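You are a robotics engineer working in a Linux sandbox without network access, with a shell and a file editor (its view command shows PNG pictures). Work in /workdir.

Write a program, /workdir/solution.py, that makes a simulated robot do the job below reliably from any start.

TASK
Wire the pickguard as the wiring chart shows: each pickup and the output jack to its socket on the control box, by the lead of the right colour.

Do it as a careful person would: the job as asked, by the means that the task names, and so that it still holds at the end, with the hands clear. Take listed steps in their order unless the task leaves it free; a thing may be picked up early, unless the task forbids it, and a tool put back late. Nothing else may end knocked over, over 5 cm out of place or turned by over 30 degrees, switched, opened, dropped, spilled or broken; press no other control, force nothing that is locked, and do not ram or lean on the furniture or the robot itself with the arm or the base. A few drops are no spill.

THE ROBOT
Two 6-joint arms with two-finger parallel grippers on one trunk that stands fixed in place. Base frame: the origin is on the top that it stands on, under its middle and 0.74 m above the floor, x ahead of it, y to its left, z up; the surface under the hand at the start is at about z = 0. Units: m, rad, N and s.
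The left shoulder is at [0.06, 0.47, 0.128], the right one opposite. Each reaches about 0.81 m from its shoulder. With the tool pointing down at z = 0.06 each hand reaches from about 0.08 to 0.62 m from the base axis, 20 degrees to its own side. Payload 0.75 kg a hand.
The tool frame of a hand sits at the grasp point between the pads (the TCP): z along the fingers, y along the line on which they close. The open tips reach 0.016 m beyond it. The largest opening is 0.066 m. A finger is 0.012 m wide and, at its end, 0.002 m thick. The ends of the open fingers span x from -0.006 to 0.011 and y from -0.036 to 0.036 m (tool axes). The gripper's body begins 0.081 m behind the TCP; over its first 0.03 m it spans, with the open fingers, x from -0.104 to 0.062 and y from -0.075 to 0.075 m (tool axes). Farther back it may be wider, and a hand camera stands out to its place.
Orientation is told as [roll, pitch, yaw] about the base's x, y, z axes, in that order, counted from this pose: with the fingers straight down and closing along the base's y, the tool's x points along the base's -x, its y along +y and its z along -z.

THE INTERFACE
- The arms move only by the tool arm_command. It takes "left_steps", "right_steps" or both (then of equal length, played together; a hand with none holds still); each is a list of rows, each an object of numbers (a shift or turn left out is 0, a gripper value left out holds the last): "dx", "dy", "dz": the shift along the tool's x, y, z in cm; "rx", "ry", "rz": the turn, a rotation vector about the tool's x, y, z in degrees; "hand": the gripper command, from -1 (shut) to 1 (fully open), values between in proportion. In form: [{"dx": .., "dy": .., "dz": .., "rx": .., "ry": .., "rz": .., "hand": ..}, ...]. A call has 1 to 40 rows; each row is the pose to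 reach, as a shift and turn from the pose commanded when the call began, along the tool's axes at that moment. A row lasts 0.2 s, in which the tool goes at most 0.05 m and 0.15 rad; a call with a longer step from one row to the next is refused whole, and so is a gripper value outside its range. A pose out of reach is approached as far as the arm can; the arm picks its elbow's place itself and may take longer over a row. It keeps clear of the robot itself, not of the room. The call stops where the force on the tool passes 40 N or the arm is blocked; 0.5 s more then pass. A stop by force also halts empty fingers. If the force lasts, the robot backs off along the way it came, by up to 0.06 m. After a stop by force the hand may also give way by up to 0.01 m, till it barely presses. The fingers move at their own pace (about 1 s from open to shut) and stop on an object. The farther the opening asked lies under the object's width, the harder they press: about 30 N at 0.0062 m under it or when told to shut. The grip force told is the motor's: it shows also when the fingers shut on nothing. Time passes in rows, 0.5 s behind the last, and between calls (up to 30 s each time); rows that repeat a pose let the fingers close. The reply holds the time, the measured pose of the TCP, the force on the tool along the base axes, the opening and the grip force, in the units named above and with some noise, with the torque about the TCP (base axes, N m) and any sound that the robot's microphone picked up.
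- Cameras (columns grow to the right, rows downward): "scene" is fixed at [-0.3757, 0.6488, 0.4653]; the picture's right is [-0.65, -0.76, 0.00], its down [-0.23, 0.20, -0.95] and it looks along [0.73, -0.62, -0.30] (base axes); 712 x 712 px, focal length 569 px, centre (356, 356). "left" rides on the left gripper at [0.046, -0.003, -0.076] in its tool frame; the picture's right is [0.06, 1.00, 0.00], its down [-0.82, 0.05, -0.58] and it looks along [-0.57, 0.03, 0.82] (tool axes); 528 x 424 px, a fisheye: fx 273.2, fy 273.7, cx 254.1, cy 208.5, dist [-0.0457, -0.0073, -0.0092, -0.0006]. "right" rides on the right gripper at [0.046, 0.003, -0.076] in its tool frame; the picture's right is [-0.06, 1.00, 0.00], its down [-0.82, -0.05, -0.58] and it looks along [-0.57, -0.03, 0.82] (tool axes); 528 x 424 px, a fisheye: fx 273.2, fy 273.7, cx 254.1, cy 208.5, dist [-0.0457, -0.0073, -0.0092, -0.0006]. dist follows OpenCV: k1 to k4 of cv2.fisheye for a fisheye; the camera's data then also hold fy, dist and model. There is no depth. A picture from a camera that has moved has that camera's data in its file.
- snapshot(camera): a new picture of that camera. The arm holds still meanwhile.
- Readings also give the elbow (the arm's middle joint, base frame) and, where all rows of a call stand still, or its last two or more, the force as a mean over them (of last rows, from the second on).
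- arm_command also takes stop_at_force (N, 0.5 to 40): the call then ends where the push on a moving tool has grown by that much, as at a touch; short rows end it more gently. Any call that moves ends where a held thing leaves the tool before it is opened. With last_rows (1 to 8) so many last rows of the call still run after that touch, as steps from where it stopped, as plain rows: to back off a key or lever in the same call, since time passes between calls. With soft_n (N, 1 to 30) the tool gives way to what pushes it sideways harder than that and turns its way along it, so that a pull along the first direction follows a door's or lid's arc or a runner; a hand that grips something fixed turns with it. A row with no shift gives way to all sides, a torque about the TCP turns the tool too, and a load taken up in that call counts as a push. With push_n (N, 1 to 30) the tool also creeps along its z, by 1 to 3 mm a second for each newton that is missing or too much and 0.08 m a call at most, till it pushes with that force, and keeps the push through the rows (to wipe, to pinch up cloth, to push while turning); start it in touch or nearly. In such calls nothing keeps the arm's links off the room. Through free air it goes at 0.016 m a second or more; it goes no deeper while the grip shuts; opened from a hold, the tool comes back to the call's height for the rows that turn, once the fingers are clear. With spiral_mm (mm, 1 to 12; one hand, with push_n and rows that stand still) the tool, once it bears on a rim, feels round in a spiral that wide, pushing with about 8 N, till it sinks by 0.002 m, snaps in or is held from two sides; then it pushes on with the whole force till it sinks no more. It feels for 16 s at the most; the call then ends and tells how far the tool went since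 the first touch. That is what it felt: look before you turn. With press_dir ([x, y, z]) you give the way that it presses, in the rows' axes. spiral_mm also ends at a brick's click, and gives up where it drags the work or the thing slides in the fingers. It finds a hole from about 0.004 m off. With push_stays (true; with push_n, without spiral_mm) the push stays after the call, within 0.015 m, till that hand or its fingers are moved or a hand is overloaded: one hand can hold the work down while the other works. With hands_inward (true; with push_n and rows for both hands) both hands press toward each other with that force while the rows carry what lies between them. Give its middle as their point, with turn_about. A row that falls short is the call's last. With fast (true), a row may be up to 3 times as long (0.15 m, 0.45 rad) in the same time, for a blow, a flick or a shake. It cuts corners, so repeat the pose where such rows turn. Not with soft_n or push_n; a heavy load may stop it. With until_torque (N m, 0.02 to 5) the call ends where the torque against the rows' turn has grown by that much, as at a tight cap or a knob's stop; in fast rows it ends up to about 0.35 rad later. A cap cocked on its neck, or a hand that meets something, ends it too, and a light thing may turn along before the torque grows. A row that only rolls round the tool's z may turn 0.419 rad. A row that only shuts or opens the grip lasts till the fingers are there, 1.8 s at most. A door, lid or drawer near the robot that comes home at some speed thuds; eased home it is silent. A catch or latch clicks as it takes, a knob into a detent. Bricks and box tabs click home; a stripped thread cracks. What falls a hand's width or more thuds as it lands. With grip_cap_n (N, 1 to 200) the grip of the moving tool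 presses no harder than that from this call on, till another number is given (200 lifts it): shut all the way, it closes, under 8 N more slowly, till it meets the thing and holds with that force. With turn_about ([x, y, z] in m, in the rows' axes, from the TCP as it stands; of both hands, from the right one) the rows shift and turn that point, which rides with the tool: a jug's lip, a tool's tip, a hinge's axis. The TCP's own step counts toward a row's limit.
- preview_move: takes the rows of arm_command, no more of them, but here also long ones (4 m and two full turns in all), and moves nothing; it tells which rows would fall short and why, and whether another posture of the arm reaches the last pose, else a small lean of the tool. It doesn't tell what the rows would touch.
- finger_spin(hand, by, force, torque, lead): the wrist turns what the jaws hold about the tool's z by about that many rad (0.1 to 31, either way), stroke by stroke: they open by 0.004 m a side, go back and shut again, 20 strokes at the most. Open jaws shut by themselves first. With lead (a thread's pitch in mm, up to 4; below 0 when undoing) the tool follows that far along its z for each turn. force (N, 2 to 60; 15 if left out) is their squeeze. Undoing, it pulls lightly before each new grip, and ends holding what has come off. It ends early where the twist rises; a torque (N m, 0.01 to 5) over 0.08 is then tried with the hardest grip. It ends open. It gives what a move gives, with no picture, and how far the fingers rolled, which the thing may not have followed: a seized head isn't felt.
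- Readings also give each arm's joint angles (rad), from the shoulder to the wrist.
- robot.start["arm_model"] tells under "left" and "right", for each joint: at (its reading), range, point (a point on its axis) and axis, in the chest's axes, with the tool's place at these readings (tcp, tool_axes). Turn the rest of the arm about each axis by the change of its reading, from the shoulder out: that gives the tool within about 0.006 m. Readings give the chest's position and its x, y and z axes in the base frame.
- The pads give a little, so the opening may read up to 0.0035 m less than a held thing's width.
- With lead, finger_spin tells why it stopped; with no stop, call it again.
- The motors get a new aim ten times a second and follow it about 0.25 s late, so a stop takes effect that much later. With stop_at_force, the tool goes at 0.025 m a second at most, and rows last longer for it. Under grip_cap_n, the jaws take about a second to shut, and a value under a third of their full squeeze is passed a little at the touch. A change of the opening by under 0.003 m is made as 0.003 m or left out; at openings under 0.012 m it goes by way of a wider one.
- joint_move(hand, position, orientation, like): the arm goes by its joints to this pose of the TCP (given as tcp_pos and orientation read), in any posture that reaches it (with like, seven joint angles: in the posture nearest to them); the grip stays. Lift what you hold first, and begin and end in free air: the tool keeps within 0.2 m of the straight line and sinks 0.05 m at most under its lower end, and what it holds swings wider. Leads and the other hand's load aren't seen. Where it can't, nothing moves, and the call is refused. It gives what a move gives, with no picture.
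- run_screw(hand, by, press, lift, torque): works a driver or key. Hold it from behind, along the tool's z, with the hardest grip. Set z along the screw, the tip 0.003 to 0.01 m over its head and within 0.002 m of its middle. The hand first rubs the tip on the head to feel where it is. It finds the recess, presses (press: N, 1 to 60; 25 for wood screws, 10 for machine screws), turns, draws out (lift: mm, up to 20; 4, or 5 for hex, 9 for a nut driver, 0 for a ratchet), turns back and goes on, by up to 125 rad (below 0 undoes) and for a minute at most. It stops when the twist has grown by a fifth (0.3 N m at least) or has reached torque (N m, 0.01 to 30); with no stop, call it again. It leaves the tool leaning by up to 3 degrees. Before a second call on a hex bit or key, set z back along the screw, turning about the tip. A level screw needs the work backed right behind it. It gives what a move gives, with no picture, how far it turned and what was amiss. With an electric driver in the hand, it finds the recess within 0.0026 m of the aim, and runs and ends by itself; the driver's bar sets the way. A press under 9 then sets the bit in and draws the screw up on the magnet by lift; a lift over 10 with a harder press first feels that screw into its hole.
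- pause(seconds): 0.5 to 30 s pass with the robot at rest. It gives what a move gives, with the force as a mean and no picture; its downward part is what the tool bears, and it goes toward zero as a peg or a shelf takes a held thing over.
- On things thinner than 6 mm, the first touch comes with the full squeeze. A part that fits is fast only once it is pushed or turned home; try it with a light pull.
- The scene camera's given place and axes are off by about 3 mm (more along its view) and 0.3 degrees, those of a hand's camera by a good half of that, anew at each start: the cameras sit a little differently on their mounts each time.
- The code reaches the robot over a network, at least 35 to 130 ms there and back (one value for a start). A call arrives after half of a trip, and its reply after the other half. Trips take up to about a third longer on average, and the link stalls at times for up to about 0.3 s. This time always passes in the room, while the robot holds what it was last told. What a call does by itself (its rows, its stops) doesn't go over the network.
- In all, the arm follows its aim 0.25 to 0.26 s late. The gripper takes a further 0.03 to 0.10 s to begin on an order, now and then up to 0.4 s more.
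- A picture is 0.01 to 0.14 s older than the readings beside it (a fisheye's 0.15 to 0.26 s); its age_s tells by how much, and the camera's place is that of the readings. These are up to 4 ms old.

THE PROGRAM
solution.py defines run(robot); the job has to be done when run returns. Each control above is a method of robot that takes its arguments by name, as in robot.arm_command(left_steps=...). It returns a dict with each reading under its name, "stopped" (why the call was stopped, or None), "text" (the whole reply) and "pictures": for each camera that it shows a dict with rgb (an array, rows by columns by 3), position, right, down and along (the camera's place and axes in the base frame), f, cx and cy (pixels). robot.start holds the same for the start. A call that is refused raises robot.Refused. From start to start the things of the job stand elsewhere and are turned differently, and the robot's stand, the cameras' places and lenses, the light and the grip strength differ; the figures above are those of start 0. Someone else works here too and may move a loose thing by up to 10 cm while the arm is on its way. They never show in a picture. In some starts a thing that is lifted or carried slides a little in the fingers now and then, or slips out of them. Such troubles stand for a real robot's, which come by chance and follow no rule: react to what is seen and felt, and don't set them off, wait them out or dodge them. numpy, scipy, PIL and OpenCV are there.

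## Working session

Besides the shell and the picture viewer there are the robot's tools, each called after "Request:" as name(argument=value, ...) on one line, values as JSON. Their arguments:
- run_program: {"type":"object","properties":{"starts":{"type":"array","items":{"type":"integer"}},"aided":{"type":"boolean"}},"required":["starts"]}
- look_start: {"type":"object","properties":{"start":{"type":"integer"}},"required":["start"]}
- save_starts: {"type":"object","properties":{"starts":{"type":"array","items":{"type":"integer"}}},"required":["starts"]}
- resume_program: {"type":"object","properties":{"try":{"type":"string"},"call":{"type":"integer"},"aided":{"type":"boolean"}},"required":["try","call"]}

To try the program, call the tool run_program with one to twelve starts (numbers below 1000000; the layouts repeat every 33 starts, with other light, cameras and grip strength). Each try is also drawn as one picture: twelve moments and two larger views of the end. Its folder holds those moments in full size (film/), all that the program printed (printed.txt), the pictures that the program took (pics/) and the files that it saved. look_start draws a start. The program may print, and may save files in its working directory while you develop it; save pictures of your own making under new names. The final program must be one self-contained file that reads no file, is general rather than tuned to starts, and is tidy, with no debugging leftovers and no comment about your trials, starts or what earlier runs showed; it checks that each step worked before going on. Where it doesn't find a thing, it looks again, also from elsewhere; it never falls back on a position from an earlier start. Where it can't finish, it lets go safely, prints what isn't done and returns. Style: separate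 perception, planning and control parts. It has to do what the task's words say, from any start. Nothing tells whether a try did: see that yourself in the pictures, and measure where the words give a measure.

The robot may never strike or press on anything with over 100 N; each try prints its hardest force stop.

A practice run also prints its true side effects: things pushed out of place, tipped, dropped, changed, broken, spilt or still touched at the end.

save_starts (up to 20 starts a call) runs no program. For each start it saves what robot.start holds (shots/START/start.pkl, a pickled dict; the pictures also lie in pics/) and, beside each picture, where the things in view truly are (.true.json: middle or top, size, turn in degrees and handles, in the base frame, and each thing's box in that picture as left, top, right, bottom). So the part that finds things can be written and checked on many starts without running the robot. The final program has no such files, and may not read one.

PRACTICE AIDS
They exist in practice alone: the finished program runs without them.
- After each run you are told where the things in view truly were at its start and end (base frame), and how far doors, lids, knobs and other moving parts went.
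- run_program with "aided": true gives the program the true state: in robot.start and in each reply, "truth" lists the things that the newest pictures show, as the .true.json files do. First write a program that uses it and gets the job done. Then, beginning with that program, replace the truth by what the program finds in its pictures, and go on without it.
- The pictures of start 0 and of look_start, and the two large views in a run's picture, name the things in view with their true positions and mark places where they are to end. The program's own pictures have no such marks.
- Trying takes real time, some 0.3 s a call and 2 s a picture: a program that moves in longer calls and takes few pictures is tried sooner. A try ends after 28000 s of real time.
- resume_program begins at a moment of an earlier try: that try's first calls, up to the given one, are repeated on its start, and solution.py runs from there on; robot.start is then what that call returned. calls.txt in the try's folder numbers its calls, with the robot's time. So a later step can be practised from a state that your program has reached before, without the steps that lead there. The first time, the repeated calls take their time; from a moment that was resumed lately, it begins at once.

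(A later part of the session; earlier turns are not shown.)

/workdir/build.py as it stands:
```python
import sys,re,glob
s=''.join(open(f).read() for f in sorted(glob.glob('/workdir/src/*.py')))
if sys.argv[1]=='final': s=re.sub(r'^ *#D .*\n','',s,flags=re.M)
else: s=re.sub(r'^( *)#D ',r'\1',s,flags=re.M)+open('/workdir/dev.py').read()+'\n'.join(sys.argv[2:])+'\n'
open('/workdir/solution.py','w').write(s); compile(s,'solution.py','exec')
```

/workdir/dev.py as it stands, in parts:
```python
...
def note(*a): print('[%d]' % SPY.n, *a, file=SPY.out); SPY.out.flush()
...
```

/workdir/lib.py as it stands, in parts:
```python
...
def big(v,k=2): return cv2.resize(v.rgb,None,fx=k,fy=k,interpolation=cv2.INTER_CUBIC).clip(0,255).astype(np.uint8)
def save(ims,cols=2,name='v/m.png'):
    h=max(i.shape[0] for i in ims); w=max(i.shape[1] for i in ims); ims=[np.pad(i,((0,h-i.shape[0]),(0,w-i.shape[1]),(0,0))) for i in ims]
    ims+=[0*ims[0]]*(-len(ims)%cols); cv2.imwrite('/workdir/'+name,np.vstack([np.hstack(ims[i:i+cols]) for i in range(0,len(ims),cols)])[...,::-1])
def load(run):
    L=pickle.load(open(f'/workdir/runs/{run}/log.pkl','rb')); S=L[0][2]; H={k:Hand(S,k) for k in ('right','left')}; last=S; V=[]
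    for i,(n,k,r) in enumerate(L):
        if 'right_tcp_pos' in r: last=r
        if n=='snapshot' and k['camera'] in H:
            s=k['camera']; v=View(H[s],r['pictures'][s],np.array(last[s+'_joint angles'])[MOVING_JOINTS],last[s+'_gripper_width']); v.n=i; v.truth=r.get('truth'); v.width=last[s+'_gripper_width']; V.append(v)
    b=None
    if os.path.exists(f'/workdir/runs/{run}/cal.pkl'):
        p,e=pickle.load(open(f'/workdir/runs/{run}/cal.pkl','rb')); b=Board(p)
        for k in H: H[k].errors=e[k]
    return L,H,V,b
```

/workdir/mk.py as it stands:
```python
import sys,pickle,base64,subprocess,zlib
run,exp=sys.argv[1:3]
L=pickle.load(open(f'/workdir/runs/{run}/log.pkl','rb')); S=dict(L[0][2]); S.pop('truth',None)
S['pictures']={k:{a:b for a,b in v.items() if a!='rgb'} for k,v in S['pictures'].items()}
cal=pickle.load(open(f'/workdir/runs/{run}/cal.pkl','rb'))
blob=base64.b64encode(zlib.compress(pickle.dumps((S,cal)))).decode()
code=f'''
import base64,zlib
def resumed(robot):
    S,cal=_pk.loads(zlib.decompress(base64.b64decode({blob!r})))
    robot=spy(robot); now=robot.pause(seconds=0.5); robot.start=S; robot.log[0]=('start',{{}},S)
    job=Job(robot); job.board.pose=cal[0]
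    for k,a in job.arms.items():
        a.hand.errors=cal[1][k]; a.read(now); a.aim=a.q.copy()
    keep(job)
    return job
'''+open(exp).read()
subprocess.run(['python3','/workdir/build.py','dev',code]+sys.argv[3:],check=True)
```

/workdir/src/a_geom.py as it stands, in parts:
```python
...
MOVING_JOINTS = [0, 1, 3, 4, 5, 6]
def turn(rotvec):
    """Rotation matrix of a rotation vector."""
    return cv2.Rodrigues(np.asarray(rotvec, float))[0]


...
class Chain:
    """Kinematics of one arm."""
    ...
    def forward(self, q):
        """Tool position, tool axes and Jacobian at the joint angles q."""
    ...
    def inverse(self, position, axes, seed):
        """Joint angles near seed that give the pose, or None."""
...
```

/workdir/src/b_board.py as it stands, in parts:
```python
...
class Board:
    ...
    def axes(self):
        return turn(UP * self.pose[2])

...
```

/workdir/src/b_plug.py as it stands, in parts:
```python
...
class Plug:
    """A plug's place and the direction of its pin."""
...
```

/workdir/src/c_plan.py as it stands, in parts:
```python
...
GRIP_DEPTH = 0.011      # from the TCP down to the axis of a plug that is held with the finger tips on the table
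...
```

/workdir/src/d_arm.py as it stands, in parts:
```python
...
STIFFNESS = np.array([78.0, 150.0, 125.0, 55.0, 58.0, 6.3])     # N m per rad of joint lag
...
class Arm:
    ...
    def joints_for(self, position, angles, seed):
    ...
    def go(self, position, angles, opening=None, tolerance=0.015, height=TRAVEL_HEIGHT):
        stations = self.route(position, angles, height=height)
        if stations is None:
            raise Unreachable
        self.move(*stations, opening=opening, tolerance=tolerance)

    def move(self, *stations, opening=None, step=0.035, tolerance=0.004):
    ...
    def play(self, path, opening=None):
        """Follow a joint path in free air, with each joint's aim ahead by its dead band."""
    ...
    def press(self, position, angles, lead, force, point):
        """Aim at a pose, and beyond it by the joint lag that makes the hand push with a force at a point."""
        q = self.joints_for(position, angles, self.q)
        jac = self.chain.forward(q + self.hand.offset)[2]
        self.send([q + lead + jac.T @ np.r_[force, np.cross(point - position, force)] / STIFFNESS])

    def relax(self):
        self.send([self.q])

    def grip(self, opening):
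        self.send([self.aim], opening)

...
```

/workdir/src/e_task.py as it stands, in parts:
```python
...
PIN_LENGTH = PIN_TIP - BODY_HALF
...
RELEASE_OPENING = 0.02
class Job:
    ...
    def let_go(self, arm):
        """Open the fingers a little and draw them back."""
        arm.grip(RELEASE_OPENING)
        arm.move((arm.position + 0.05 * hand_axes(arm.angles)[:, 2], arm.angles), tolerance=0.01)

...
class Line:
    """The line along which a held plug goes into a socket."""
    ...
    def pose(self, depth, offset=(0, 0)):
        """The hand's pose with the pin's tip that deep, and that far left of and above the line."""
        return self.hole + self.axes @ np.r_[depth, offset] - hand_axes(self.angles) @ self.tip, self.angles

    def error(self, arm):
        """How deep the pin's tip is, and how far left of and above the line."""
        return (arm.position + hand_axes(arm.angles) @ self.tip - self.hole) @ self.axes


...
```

```bash
cd /workdir && cat > t10.py <<'E'
from lib import *
def series(run,s):
    L=pickle.load(open(f'runs/{run}/log.pkl','rb')); ch=Chain(L[0][2],'right'); aim=None
    for n in s:
        nm,k,r=L[n]
        q=np.array(r['right_joint angles'])[MOVING_JOINTS]
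        if aim is None: aim=q.copy(); q0=q.copy()
        elif nm=='arm_command':
            p,a,_=ch.forward(aim); row=k['right_steps'][-1]
            aim=ch.inverse(p+a@np.array([row['dx'],row['dy'],row['dz']])/100,a@turn(np.radians([row['rx'],row['ry'],row['rz']])),aim)
        J=ch.forward(q)[2]; W=-np.r_[r['right_force'],r['right_ft_torque']]
        print(n,nm[:5],'%.2f'%r['time'],'dq',((q-q0)*1000).round(0),'lag',((aim-q)*1000).round(0),'tau',J.T@W)
series('015_start0',list(range(247,251))+list(range(252,265)))
series('016_start0',range(5,21))
E
python3 t10.py; grep -n "STIFF\|stiff" exp*.py | head
```

```text
247 arm_c 235.30 dq [0. 0. 0. 0. 0. 0.] lag [0. 0. 0. 0. 0. 0.] tau [-0.15 -0.71 -3.22 -0.11 -1.91 -0.05]
248 arm_c 236.20 dq [-9.  1. -7.  5.  3. -5.] lag [ 1.  1.  2.  1. -0. -2.] tau [ 0.   -0.76 -3.33  0.17 -1.96 -0.01]
249 arm_c 237.20 dq [-12.   1.  -7.   9.   3.  -7.] lag [ 4.  1.  2. -3. -0.  0.] tau [-0.2  -0.25 -2.02 -0.   -1.22  0.01]
250 pause 238.30 dq [-12.   3.  -7.   9.   5.  -7.] lag [ 4. -1.  2. -3. -2.  0.] tau [ 0.06 -0.3  -2.21  0.09 -1.34 -0.01]
252 arm_c 239.30 dq [-11.  10. -17.   9.  12. -12.] lag [-14.  -3.  -2. -12. -14.  -0.] tau [-1.85 -0.58 -3.77 -0.62 -2.75 -0.  ]
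253 arm_c 240.10 dq [-11.  10. -19.   9.  12. -12.] lag [-21.  -3.  -3. -16. -17.  -1.] tau [-2.05 -0.27 -3.79 -0.88 -2.92 -0.07]
254 arm_c 240.90 dq [-11.  12. -19.   9.  12. -10.] lag [-28.  -6.  -5. -20. -21.  -3.] tau [-2.86  0.28 -3.4  -1.1  -2.98 -0.06]
255 arm_c 241.70 dq [ -9.  12. -19.  11.  12. -10.] lag [-37.  -6.  -8. -26. -24.  -3.] tau [-3.81 -1.84 -6.64 -1.39 -4.16 -0.1 ]
256 arm_c 242.60 dq [ -9.  12. -19.  11.  10. -12.] lag [-44.  -7. -10. -30. -26.  -1.] tau [-3.63  0.01 -4.07 -1.55 -3.4  -0.09]
257 arm_c 243.40 dq [ -9.  12. -21.   9.  10.  -9.] lag [-52.  -7. -11. -32. -29.  -4.] tau [-4.24 -2.25 -7.86 -1.91 -4.94 -0.14]
258 arm_c 244.20 dq [ -9.  12. -21.   9.  10.  -9.] lag [-59.  -8. -14. -36. -33.  -4.] tau [-5.16 -1.99 -7.22 -2.19 -4.82 -0.17]
259 arm_c 245.00 dq [ -9.  12. -21.   9.   8.  -9.] lag [-66.  -8. -17. -40. -34.  -4.] tau [-5.43 -0.9  -6.17 -2.15 -4.65 -0.11]
260 arm_c 245.80 dq [ -9.  14. -23.   9.  10.  -9.] lag [-73. -11. -17. -44. -40.  -5.] tau [ -6.08  -3.47 -11.36  -2.61  -7.06  -0.23]
261 arm_c 246.70 dq [ -9.  14. -24.   9.  12.  -9.] lag [-80. -11. -19. -47. -45.  -5.] tau [-6.41 -1.7  -8.31 -2.65 -5.79 -0.19]
262 arm_c 247.50 dq [ -9.  14. -24.   9.  10.  -9.] lag [-87. -12. -22. -51. -47.  -5.] tau [-6.8  -1.22 -7.97 -3.05 -5.92 -0.26]
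263 arm_c 248.50 dq [ -7.  12. -23.   9.  10.  -5.] lag [  3. -13.   7.  -1.  -4.  -3.] tau [ 0.2   1.58  2.51  0.01  0.99 -0.04]
264 pause 249.60 dq [ -7.  12. -21.   9.  10.  -5.] lag [  3. -13.   5.  -1.  -4.  -3.] tau [0.26 1.6  2.44 0.13 0.93 0.03]
5 arm_c 236.30 dq [0. 0. 0. 0. 0. 0.] lag [0. 0. 0. 0. 0. 0.] tau [-0.42 -0.81 -3.26 -0.14 -1.9  -0.01]
6 arm_c 237.10 dq [-11.   0.  -5.   9.   0. -14.] lag [ 3.  1.  0. -5. -4.  4.] tau [-0.29 -0.46 -2.99  0.01 -2.02 -0.02]
7 arm_c 238.30 dq [-12.   2.  -9.   9.   2. -16.] lag [ 4. -1.  4. -5. -6.  6.] tau [-0.15 -0.74 -3.36  0.08 -2.01  0.01]
8 arm_c 239.20 dq [-11.   6. -14.   9.   3. -16.] lag [-10.   2.  -5. -17. -12.   4.] tau [-1.9  -0.55 -5.02 -0.59 -3.66 -0.03]
9 arm_c 240.00 dq [-11.   7. -16.   9.   3. -16.] lag [-21.  -1.  -8. -24. -16.   5.] tau [-2.53 -1.85 -6.47 -1.08 -4.08 -0.11]
10 arm_c 240.80 dq [ -9.   9. -19.   9.   5. -14.] lag [-35.  -6. -10. -30. -22.   5.] tau [-3.19 -2.37 -7.67 -1.44 -4.67 -0.17]
11 arm_c 241.60 dq [ -9.   9. -19.   9.   5. -11.] lag [-48.  -7. -12. -37. -24.   6.] tau [-3.54 -1.68 -5.75 -1.69 -3.93 -0.14]
12 arm_c 242.40 dq [ -9.   9. -21.   7.   5.  -9.] lag [-56.  -7. -10. -40. -24.   8.] tau [-4.7  -0.79 -4.06 -2.12 -3.05 -0.1 ]
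13 arm_c 243.30 dq [ -7.   9. -21.   7.   5.  -7.] lag [-67.  -6. -10. -44. -24.  10.] tau [-4.94 -0.8  -4.85 -2.05 -3.47 -0.06]
14 arm_c 244.10 dq [ -7.   9. -21.   7.   5.  -6.] lag [-76.  -6. -10. -49. -24.  13.] tau [-6.09  0.02 -3.24 -2.77 -2.8  -0.09]
15 arm_c 244.90 dq [ -7.   9. -21.   7.   5.  -4.] lag [-84.  -6. -10. -53. -24.  15.] tau [-6.54 -0.68 -4.61 -2.79 -3.42 -0.05]
16 arm_c 245.80 dq [ -7.  11. -21.   7.   5.   0.] lag [-93.  -8. -10. -58. -24.  16.] tau [-7.36 -1.71 -7.03 -3.27 -4.5  -0.1 ]
17 arm_c 246.60 dq [ -7.  11. -21.   5.   5.   1.] lag [-101.   -8.  -10.  -60.  -24.   18.] tau [-7.99 -1.75 -6.21 -3.49 -3.94 -0.08]
18 arm_c 247.40 dq [ -7.  11. -23.   5.   5.   7.] lag [-105.   -6.   -6.  -62.  -21.   16.] tau [-8.21 -0.43 -3.98 -3.61 -3.09 -0.06]
19 arm_c 248.20 dq [-18.  11. -24.  -3.   5.   8.] lag [-98.  -5.  -4. -55. -19.  18.] tau [-9.01 -0.65 -5.61 -4.02 -4.2  -0.03]
20 pause 249.40 dq [-18.  11. -24.  -3.   7.  12.] lag [-98.  -5.  -4. -55. -21.  14.] tau [-7.24 -1.02 -5.47 -2.94 -3.62  0.01]
exp3.py:36:            r=a.send([q+lead+J.T@w/STIFFNESS])
exp4.py:35:        r=a.send([q+lead+J.T@w/STIFFNESS])
exp4.py:49:        r=a.send([q-lead+J.T@w/STIFFNESS])
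```

```bash
cd /workdir && cat > x/e2.py <<'E'
def _run(robot):
    job=resumed(robot); arm=job.arms['right']; socket='MIDDLE'; gap=0.0
    line = Line(job.board, socket, Plug((0.017, 0, -GRIP_DEPTH), 0.0, 0.0))
    depth = PIN_LENGTH - gap
    arm.go(*line.pose(depth - 0.006, (0, 0.03)), opening=RELEASE_OPENING, height=0.085)
    arm.move(line.pose(depth - 0.006), tolerance=0.002)
    for back in (0.003, 0.0):
        arm.play([arm.joints_for(*line.pose(depth - back), arm.q)])
    lead = arm.aim - arm.q
    arm.grip(0.0)
    note('boot', arm.width, line.error(arm) * 1000, 'lead', lead*1000)
    d0=line.error(arm)[0]
    for F in (2,7,12):
      for side in (0,2,4,2,0,-2,-4,-6,-8,-6,-4,-2,0,2,0):
        if F==2 and side<-4: continue
        p,a=line.pose(d0+0.001,(0,0))
        arm.press(p,a,lead,line.axes@[F,side,0],line.hole)
        note('F',F,'side',side,line.error(arm)*1000,(arm.angles-a)*1000,arm.reply['right_force'],arm.reply['right_ft_torque'],'lag',((arm.aim-arm.q)*1000).round())
        if arm.reply['stopped']: break
    arm.relax(); job.let_go(arm)
E
python3 mk.py 015_start0 x/e2.py
```

```text
(no output)
```

Request:
resume_program(try="015_start0", call=509, aided=true)

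```text
start 0: the program ran to its end; ended at 499 s after 53 calls; force stops 0; side effects: none; picture: runs/017_start0/film.png
truly, at the start (base frame, m): white lead middle [0.28, 0.086, 0.002]; white plug middle [0.191, 0.035, 0.005], turned 108.0 degrees; white plug middle [0.178, 0.075, 0.005], turned 107.0 degrees; yellow lead middle [0.288, -0.111, 0.002]; yellow plug middle [0.226, -0.045, 0.005], turned 33.0 degrees; yellow plug middle [0.261, -0.022, 0.005], turned 33.0 degrees; blue lead middle [0.227, -0.23, 0.002]; blue plug middle [0.245, -0.151, 0.005], turned -27.0 degrees; blue plug middle [0.282, -0.17, 0.005], turned -27.0 degrees; red lead middle [0.277, -0.479, 0.002]; red plug middle [0.203, -0.461, 0.005], turned 60.0 degrees; red plug middle [0.224, -0.425, 0.005], turned 60.0 degrees; long tone bar middle [0.315, 0.37, 0.007], turned 0.0 degrees; bridge plate middle [0.435, 0.31, 0.01], turned 0.0 degrees; plate rest middle [0.435, 0.31, 0.004], turned -90.0 degrees; short tone bar middle [0.305, 0.33, 0.006], turned 0.0 degrees
truly, at the end (base frame, m): white lead middle [0.28, 0.086, 0.002]; white plug middle [0.191, 0.035, 0.005], turned 108.0 degrees; white plug middle [0.178, 0.075, 0.005], turned 107.0 degrees; yellow lead middle [0.321, -0.127, 0.032]; yellow plug middle [0.393, -0.053, 0.038], turned -91.0 degrees; yellow plug middle [0.393, -0.2, 0.039], turned -91.0 degrees; blue lead middle [0.323, -0.176, 0.02]; blue plug middle [0.388, -0.106, 0.038], turned -89.0 degrees; blue plug middle [0.393, -0.234, 0.038], turned -90.0 degrees; red lead middle [0.277, -0.479, 0.002]; red plug middle [0.224, -0.425, 0.005], turned 60.0 degrees; long tone bar middle [0.315, 0.37, 0.007], turned 0.0 degrees; short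 tone bar middle [0.305, 0.33, 0.006], turned 0.0 degrees; finger brace middle [0.29, 0.29, 0.005], turned 0.0 degrees; finger brace middle [0.295, 0.255, 0.005], turned -2.0 degrees; bridge plate middle [0.435, 0.31, 0.01], turned 0.0 degrees
```

```bash
cd /workdir; cut -c1-170 runs/017_start0/trace.txt
```

```text
[8] boot 0.0057 [13.49  1.22  0.5 ] lead [-3.   16.63 -7.   -3.   -4.    2.97]
[9] F 2 side 0 [13.59  1.31  0.54] [ 1.88  0.52 -1.22] [-13.7, -12.7, 0.3] [0.26, -0.08, -0.07] lag [-16.  15.  -7. -10. -10.  -0.]
[10] F 2 side 2 [13.59  2.03  0.66] [ 2.35 -1.41  0.36] [-7.0, -6.5, 2.9] [-0.2, 0.34, -0.08] lag [ -8.  14.  -9.  -5. -15.  -9.]
[11] F 2 side 4 [13.38  2.97  0.62] [ 3.37 -2.63  9.54] [-11.0, -12.7, 1.1] [-0.18, 0.17, -0.1] lag [ -1.  13. -13.  -0. -18. -10.]
[12] F 2 side 2 [13.35  2.96  0.51] [ 3.17 -4.46  3.91] [-1.6, 0.0, 4.1] [-0.15, 0.39, -0.07] lag [-10.  14. -10.  -3. -11.  -8.]
[13] F 2 side 0 [13.36  2.95  0.5 ] [ 2.96 -4.36  5.83] [-9.7, -8.0, 0.7] [0.33, -0.06, -0.03] lag [-19.  15.  -6.  -7.  -6.   3.]
[14] F 2 side -2 [13.39  2.16  0.45] [ 0.49 -2.79  3.17] [-7.9, -2.9, 1.5] [0.26, -0.12, 0.05] lag [-27.  15.  -2. -11.  -3.  10.]
[15] F 2 side -4 [13.34  0.75  0.16] [-4.05 -1.91 -6.55] [-5.9, 0.3, 2.3] [0.35, -0.01, 0.03] lag [-36.  16.   2. -13.  -1.   9.]
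[16] F 2 side -4 [13.26  0.44  0.1 ] [-6.55 -2.25 -5.64] [-8.1, -2.8, 2.6] [0.33, -0.05, 0.0] lag [-36.  15.   2. -11.  -3.   9.]
[17] F 2 side -2 [13.37  0.67 -0.36] [-5.11 -3.32 -3.63] [-3.8, 1.3, 2.0] [-0.14, 0.15, 0.02] lag [-27.  15.  -4.  -7.  -5.   2.]
[18] F 2 side 0 [13.31  0.74 -0.53] [-2.48 -0.21 -3.21] [-5.5, -1.9, 2.2] [-0.3, 0.15, -0.03] lag [-17.  14.  -8.  -7. -10.  -4.]
[19] F 2 side 2 [13.17  1.53 -0.47] [0.06 0.35 1.36] [-8.9, -8.3, 0.1] [-0.21, 0.07, -0.03] lag [ -8.  13. -11.  -5. -14.  -8.]
[20] F 2 side 0 [13.28  1.6  -0.45] [0.25 0.19 0.34] [-4.5, -0.9, 2.3] [-0.14, 0.27, 0.0] lag [-17.  14.  -7.  -9.  -9.  -0.]
[21] F 7 side 0 [13.27  1.79 -0.33] [ 0.76 -0.1   0.51] [-16.4, -9.9, 1.0] [-0.11, 0.1, -0.07] lag [-44.  12. -14. -24. -19.  -0.]
[22] F 7 side 2 [13.22  1.74 -0.51] [ 0.02 -0.33  0.93] [-16.4, -13.7, 0.4] [-0.23, 0.37, -0.1] lag [-35.  11. -18. -19. -25.  -9.]
[23] F 7 side 4 [13.15  3.13 -0.4 ] [ 3.7  -2.54  5.11] [-14.7, -11.9, 2.4] [-0.21, 0.47, -0.18] lag [-28.   9. -21. -15. -27. -15.]
[24] F 7 side 2 [13.14  3.34 -0.37] [ 3.32 -2.97  5.72] [-12.4, -7.5, 1.3] [-0.14, 0.32, -0.11] lag [-37.  10. -16. -19. -22.  -6.]
[25] F 7 side 0 [13.23  3.43 -0.25] [ 3.73 -3.29  5.69] [-10.4, -2.0, 2.7] [-0.19, 0.26, -0.01] lag [-46.  11. -12. -23. -16.   3.]
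[26] F 7 side -2 [13.24  2.59  0.16] [ 0.18 -2.96 -0.69] [-18.4, -11.3, -2.3] [0.34, 0.1, 0.05] lag [-55.  12.  -7. -25. -15.   5.]
[27] F 7 side -4 [13.24  2.47  0.16] [ 0.19 -2.96 -3.69] [-8.2, 5.0, 4.2] [-0.12, 0.4, 0.04] lag [-64.  12.  -3. -30.  -9.  11.]
[28] F 7 side -6 [13.26  0.4   0.15] [-7.78 -2.4  -8.02] [-10.9, 1.8, 3.3] [0.21, 0.09, 0.05] lag [-72.  14.   0. -29. -10.  15.]
[29] F 7 side -8 [13.26 -0.52 -0.08] [ -9.39  -3.56 -21.21] [-7.5, 8.4, 5.4] [0.24, 0.24, 0.03] lag [-81.  15.   3. -32.  -3.   9.]
[30] F 7 side -6 [13.34 -0.63 -0.57] [ -9.04  -3.9  -21.39] [-15.2, -1.8, 1.8] [0.16, -0.05, 0.06] lag [-72.  14.  -3. -28.  -7.   1.]
[31] F 7 side -4 [13.25 -0.62 -0.58] [ -9.15  -3.76 -21.28] [-15.3, -5.4, 1.4] [0.27, 0.02, -0.07] lag [-64.  13.  -7. -23. -13.  -8.]
[32] F 7 side -2 [13.33 -0.02 -0.55] [ -8.66  -4.01 -11.22] [-16.0, -8.4, 0.8] [-0.03, 0.06, -0.03] lag [-55.  12. -10. -19. -18.  -7.]
[33] F 7 side 0 [13.58  1.11 -0.6 ] [-4.43 -5.54 -6.38] [-8.2, 1.6, 4.3] [-0.37, 0.27, -0.05] lag [-46.  11. -14. -16. -19. -11.]
[34] F 7 side 2 [13.58  2.01 -0.59] [-2.27 -5.86  2.53] [-12.4, -7.9, 2.1] [-0.39, 0.25, -0.07] lag [-37.  10. -18. -13. -23. -11.]
[35] F 7 side 0 [13.29  2.42 -0.39] [-1.6  -6.02  3.21] [-10.9, -1.9, 3.9] [-0.27, 0.25, -0.01] lag [-47.  11. -14. -18. -17.  -2.]
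[36] F 12 side 0 [13.34  2.71 -0.35] [ 0.35 -5.28  2.33] [-13.6, -0.3, 2.4] [-0.2, 0.48, -0.08] lag [-73.   9. -20. -34. -27.  -2.]
[37] F 12 side 2 [13.37  3.05 -0.31] [ 1.29 -5.9   5.46] [-20.8, -12.6, -0.5] [-0.21, 0.32, -0.08] lag [-65.   8. -24. -30. -32.  -8.]
[38] F 12 side 4 [13.44  3.76 -0.26] [ 3.29 -7.18  6.01] [-21.4, -15.0, -0.1] [-0.28, 0.46, -0.16] lag [-56.   7. -27. -26. -36. -17.]
[39] F 12 side 2 [13.43  3.95 -0.14] [ 3.79 -7.46  6.18] [-19.7, -10.5, 2.9] [-0.21, 0.34, -0.07] lag [-65.   8. -23. -30. -30.  -8.]
[40] F 12 side 0 [13.51  3.91 -0.12] [ 4.13 -7.7   3.15] [-13.6, 0.5, 4.9] [-0.2, 0.45, -0.03] lag [-74.   9. -19. -35. -24.  -2.]
[41] F 12 side -2 [13.56  3.72 -0.06] [ 2.95 -8.98  1.14] [-17.8, -5.2, 1.1] [0.39, 0.2, -0.07] lag [-84.  10. -16. -37. -18.   4.]
[42] F 12 side -4 [13.62  2.8  -0.01] [ 0.96 -7.76 -5.51] [-17.7, -2.7, 2.0] [0.31, 0.04, 0.0] lag [-92.  11. -12. -41. -15.   7.]
[43] F 12 side -6 [13.78  1.02 -0.28] [ -5.2   -7.11 -12.34] [-17.0, 1.2, 3.4] [0.31, 0.16, -0.06] lag [-100.   11.   -8.  -42.  -14.    8.]
[44] F 12 side -8 [13.88 -0.03 -0.84] [ -6.19  -5.99 -21.49] [-8.8, 12.1, 5.7] [0.0, 0.48, 0.02] lag [-108.   12.   -6.  -46.   -8.    9.]
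[45] F 12 side -6 [13.86 -0.11 -0.87] [ -6.29  -5.97 -20.56] [-16.1, 3.0, 2.7] [0.02, 0.04, -0.02] lag [-99.  12. -11. -42. -13.   1.]
[46] F 12 side -4 [13.87 -0.02 -0.87] [ -6.3   -5.96 -18.56] [-20.5, -6.1, 1.3] [0.11, 0.04, -0.02] lag [-90.  11. -14. -38. -19.  -5.]
[47] F 12 side -2 [13.87  0.4  -0.47] [ -5.52  -6.42 -13.39] [-26.1, -14.0, -1.4] [0.17, -0.04, -0.02] lag [-81.  10. -18. -34. -25.  -9.]
[48] F 12 side 0 [14.08  1.71  0.33] [-3.85 -8.17 -3.41] [-26.1, -15.8, -2.2] [-0.1, 0.12, -0.05] lag [-73.   9. -18. -29. -31.  -9.]
[49] F 12 side 2 [14.02  2.33  0.59] [-1.57 -7.51 -0.06] [-26.0, -17.1, -1.6] [-0.28, 0.29, -0.09] lag [-64.   8. -21. -27. -36. -14.]
[50] F 12 side 0 [14.16  2.63  0.54] [-1.51 -7.54  1.  ] [-18.9, -8.2, 2.5] [-0.32, 0.21, -0.03] lag [-73.   8. -15. -31. -31.  -4.]
```

```bash
cd /workdir
cat > t9.py <<'E'
from lib import *
L,H,V,b=load('015_start0')
ims=[]
gl=[int(l[1:l.index(']')]) for l in open('runs/015_start0/trace.txt') if 'glide' in l]
for v in V:
    if any(g-v.n==3 for g in gl) :
        print(v.n,v.width); im=big(v,3)[250:750,600:950].copy(); cv2.putText(im,str(v.n),(10,30),0,1,(255,0,255),2); ims.append(im)
save(ims[:12],6)
for n in range(660,668): print(n,L[n][0],L[n][2]['text'].split('\n')[-3:],L[n][2].get('right_tcp_pos'))
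E
python3 t9.py | cut -c1-600
```

```text
114 0.009
131 0.009
216 0.0095
395 0.009
483 0.009
577 0.009
593 0.009
946 0.0095
1069 0.009
1085 0.009
1174 0.009
1191 0.009
660 preview_move ['every row is in reach'] None
661 arm_command ['chest position: [0.0002, -0.0002, 0.1281]', 'chest axes: [[1.0, 0.0, 0.0], [0.0, 1.0, 0.0], [0.0, 0.0, 1.0]]', 'stops so far: 2, the hardest at 40 N'] [0.1996, -0.4458, 0.0698]
662 arm_command ['chest position: [0.0002, -0.0002, 0.1281]', 'chest axes: [[1.0, 0.0, 0.0], [0.0, 1.0, 0.0], [0.0, 0.0, 1.0]]', 'stops so far: 2, the hardest at 40 N'] [0.1986, -0.4463, 0.0415]
663 arm_command ['chest position: [0.0002, -0.0002, 0.1281]', 'chest axes: [[1.0, 0.0, 0.0], [0.0, 1.0, 0.0], [0.0, 0.0, 1.0]]', 'stops so far: 2, the hardest at 40 N'] [0.1985, -0.4464, 0.0341]
664 arm_command ['chest position: [0.0002, -0.0002, 0.1281]', 'chest axes: [[1.0, 0.0, 0.0], [0.0, 1.0, 0.0], [0.0, 0.0, 1.0]]', 'stops so far: 2, the hardest at 40 N'] [0.1984, -0.4462, 0.0331]
665 arm_command ['chest position: [0.0002, -0.0002, 0.1281]', 'chest axes: [[1.0, 0.0, 0.0], [0.0, 1.0, 0.0], [0.0, 0.0, 1.0]]', 'stops so far: 2, the hardest at 40 N'] [0.198, -0.4455, 0.0329]
666 arm_command ['chest position: [0.0002, -0.0002, 0.1281]', 'chest axes: [[1.0, 0.0, 0.0], [0.0, 1.0, 0.0], [0.0, 0.0, 1.0]]', 'stops so far: 2, the hardest at 40 N'] [0.1977, -0.4461, 0.0325]
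667 arm_command ['chest position: [0.0002, -0.0002, 0.1281]', 'chest axes: [[1.0, 0.0, 0.0], [0.0, 1.0, 0.0], [0.0, 0.0, 1.0]]', 'stops so far: 2, the hardest at 40 N'] [0.1977, -0.4462, 0.0325]
```

View /workdir/v/m.png

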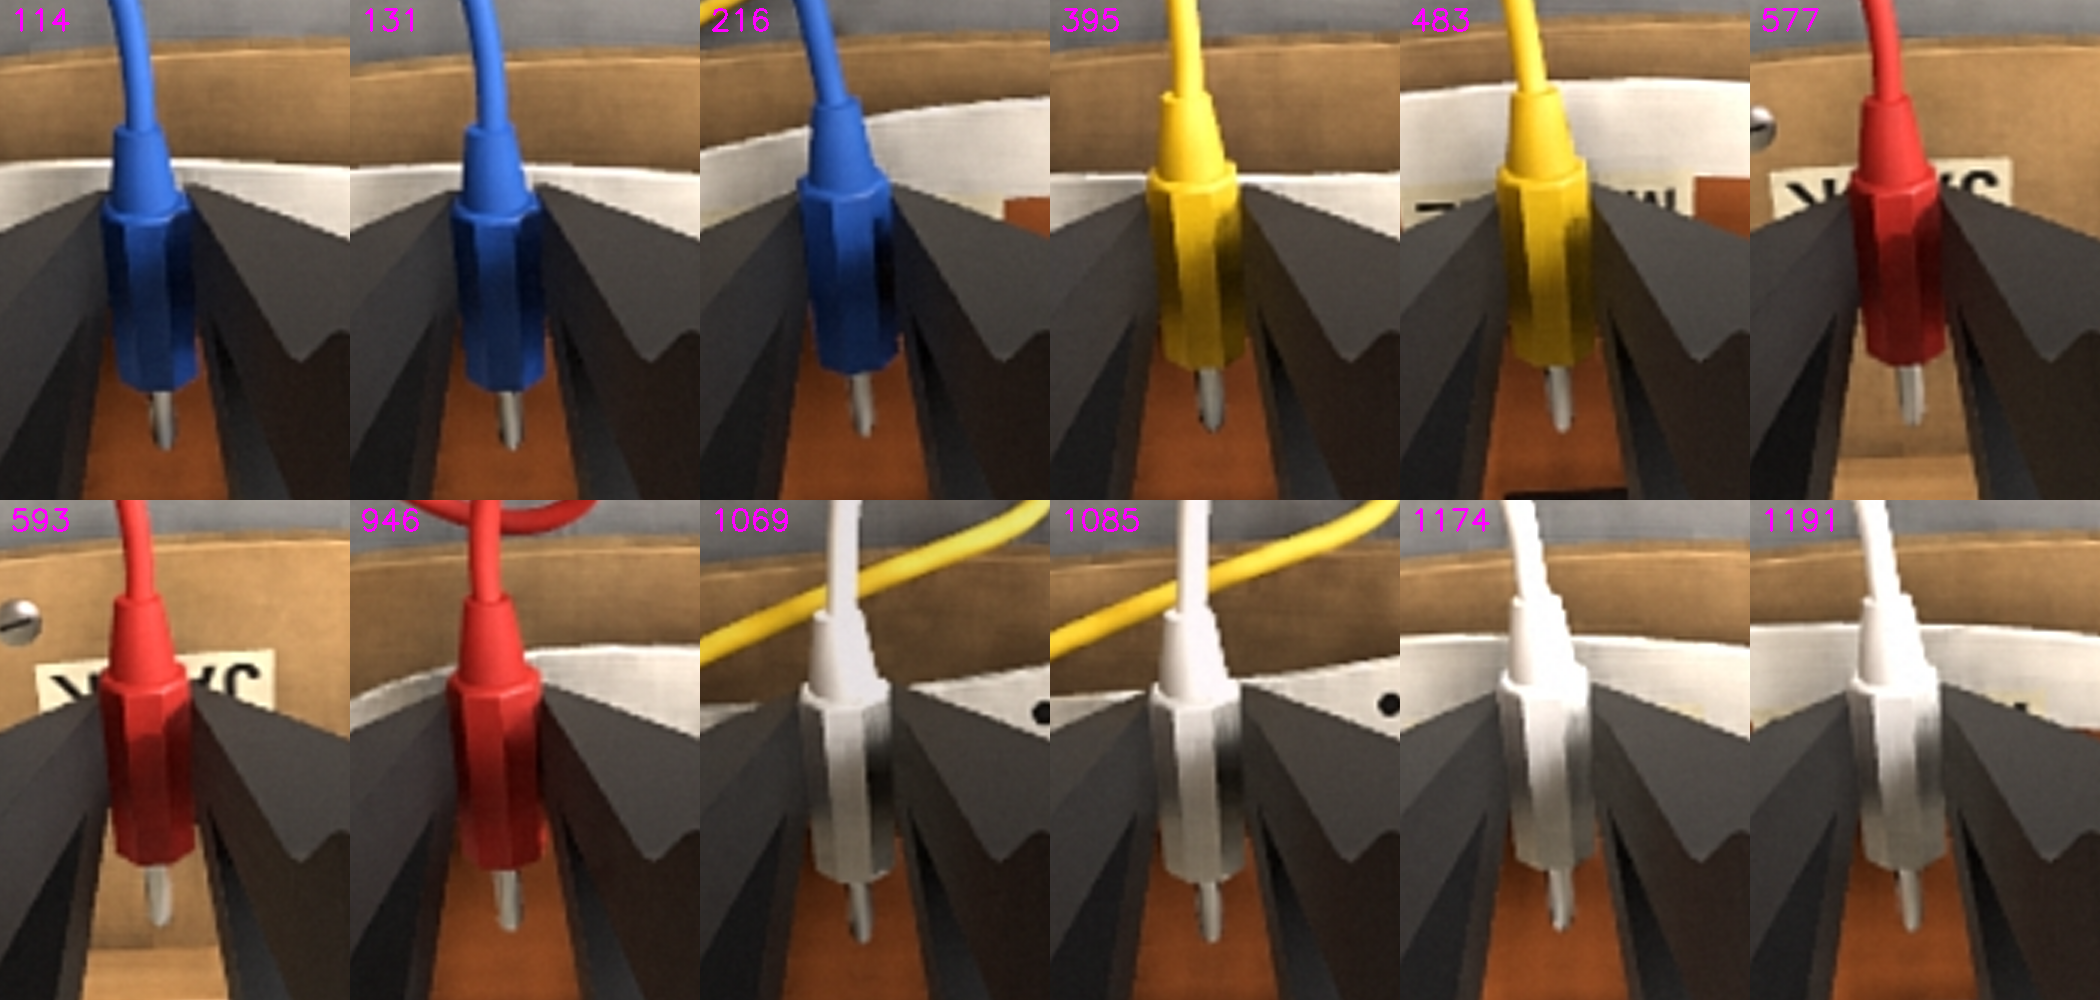

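```bash
cd /workdir && python3 -c "
import pickle
L=pickle.load(open('runs/015_start0/log.pkl','rb'))
print(L[664][2]['text'][:700]); print(L[664][1]); print(L[660][1]['right_steps'][-3:]); print(L[665][1],L[666][1])
for n in list(range(646,661))+list(range(722,740)): print(n,L[n][0],L[n][2]['text'][-300:] if L[n][0]=='preview_move' else L[n][2].get('right_tcp_pos'))
" | cut -c1-420
```

```text
time: 582.7
left_tcp_pos: [0.2817, 0.4024, 0.2143]
left_orientation: [0.021, -0.014, 0.007]
left_force: [-0.6, 1.1, -0.1]
left_ft_torque: [0.0, 0.02, 0.03]
left_gripper_width: 0.066
left_finger_force: 0.1
left_joint angles: [0.318, -0.424, 0.0, 2.035, -0.023, 1.525, 0.325]
left_elbow: [-0.006, 0.4922, 0.4259]
right_tcp_pos: [0.1984, -0.4462, 0.0331]
right_orientation: [0.042, 0.026, 0.241]
right_force: [1.3, 0.2, 5.6]
right_ft_torque: [-0.09, 0.28, 0.06]
right_gripper_width: 0.022
right_finger_force: 0.0
right_joint angles: [0.115, -0.483, 0.0, 2.735, 0.047, 0.923, -0.155]
right_elbow: [-0.026, -0.48, 0.4209]
right hand out of reach, approached as far as the arm can: row 1 (row 1: the arm wo
{'right_steps': [{'dx': 0.025683163773876187, 'dy': -0.0673079862988883, 'dz': 0.45345754530712584, 'rx': 0.14991190389732617, 'ry': 0.044473925681738656, 'rz': 0.2024249326491069}]}
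[{'dx': 1.7007407654523607, 'dy': 0.11454738443171339, 'dz': 2.1485616828107656, 'rx': -0.18539018634376211, 'ry': 1.5668337975115731, 'rz': -0.5518540662657118}, {'dx': 1.7691882919005475, 'dy': -0.06646887212879499, 'dz': 4.790310534188149, 'rx': 0.016020579506657848, 'ry': 1.5864527065295015, 'rz': -0.2187020785121125}, {'dx': 1.8416929019103179, 'dy': -0.27291259838243376, 'dz': 7.429753023066494, 'rx': 0.2907399
{'right_steps': [{'dx': 0.272044172369111, 'dy': -0.14333115609277994, 'dz': 1.172117478344158, 'rx': 0.3185715262502669, 'ry': 0.4860171198746414, 'rz': 0.32407795382743954}]} {'right_steps': [{'dx': 0.25603406016763214, 'dy': -0.28005512581239433, 'dz': 1.6854976953064555, 'rx': 0.06421368043931382, 'ry': 0.43400515760229513, 'rz': 0.11625950580776441}]}
646 snapshot None
647 preview_move every row is in reach
648 preview_move every row is in reach
649 arm_command [0.2044, -0.3968, 0.0911]
650 pause [0.2036, -0.3974, 0.0904]
651 snapshot None
652 preview_move every row is in reach
653 arm_command [0.2283, -0.4812, 0.0889]
654 pause [0.2291, -0.4817, 0.0892]
655 snapshot None
656 preview_move every row is in reach
657 arm_command [0.2174, -0.4433, 0.0921]
658 pause [0.2171, -0.4428, 0.092]
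659 snapshot None
660 preview_move every row is in reach
722 snapshot None
723 preview_move right hand would fall short: row 4 (row 4: the arm would meet the robot's body; short by 0.023 m and 0.0 rad; no clear posture reaches the last pose from here; it does with the tool turned by [-0.227, 0.14, -0.017] rad about the base axes)
724 preview_move right hand would fall short: row 13 (row 13: the arm would meet the robot's body; short by 0.022 m and 0.0 rad; no clear posture reaches the last pose from here; it does with the tool turned by [-0.227, 0.14, -0.017] rad about the base axes)
725 preview_move every row is in reach
726 arm_command [0.2492, -0.4439, 0.1615]
727 pause [0.2493, -0.444, 0.1619]
728 snapshot None
729 preview_move every row is in reach
730 arm_command [0.2442, -0.3776, 0.1592]
731 pause [0.2442, -0.3777, 0.1591]
732 snapshot None
733 preview_move every row is in reach
734 arm_command [0.3868, -0.4668, 0.1584]
735 pause [0.3873, -0.4667, 0.1583]
736 snapshot None
737 preview_move every row is in reach
738 arm_command [0.1943, -0.2769, 0.163]
739 pause [0.1942, -0.2769, 0.1629]
```

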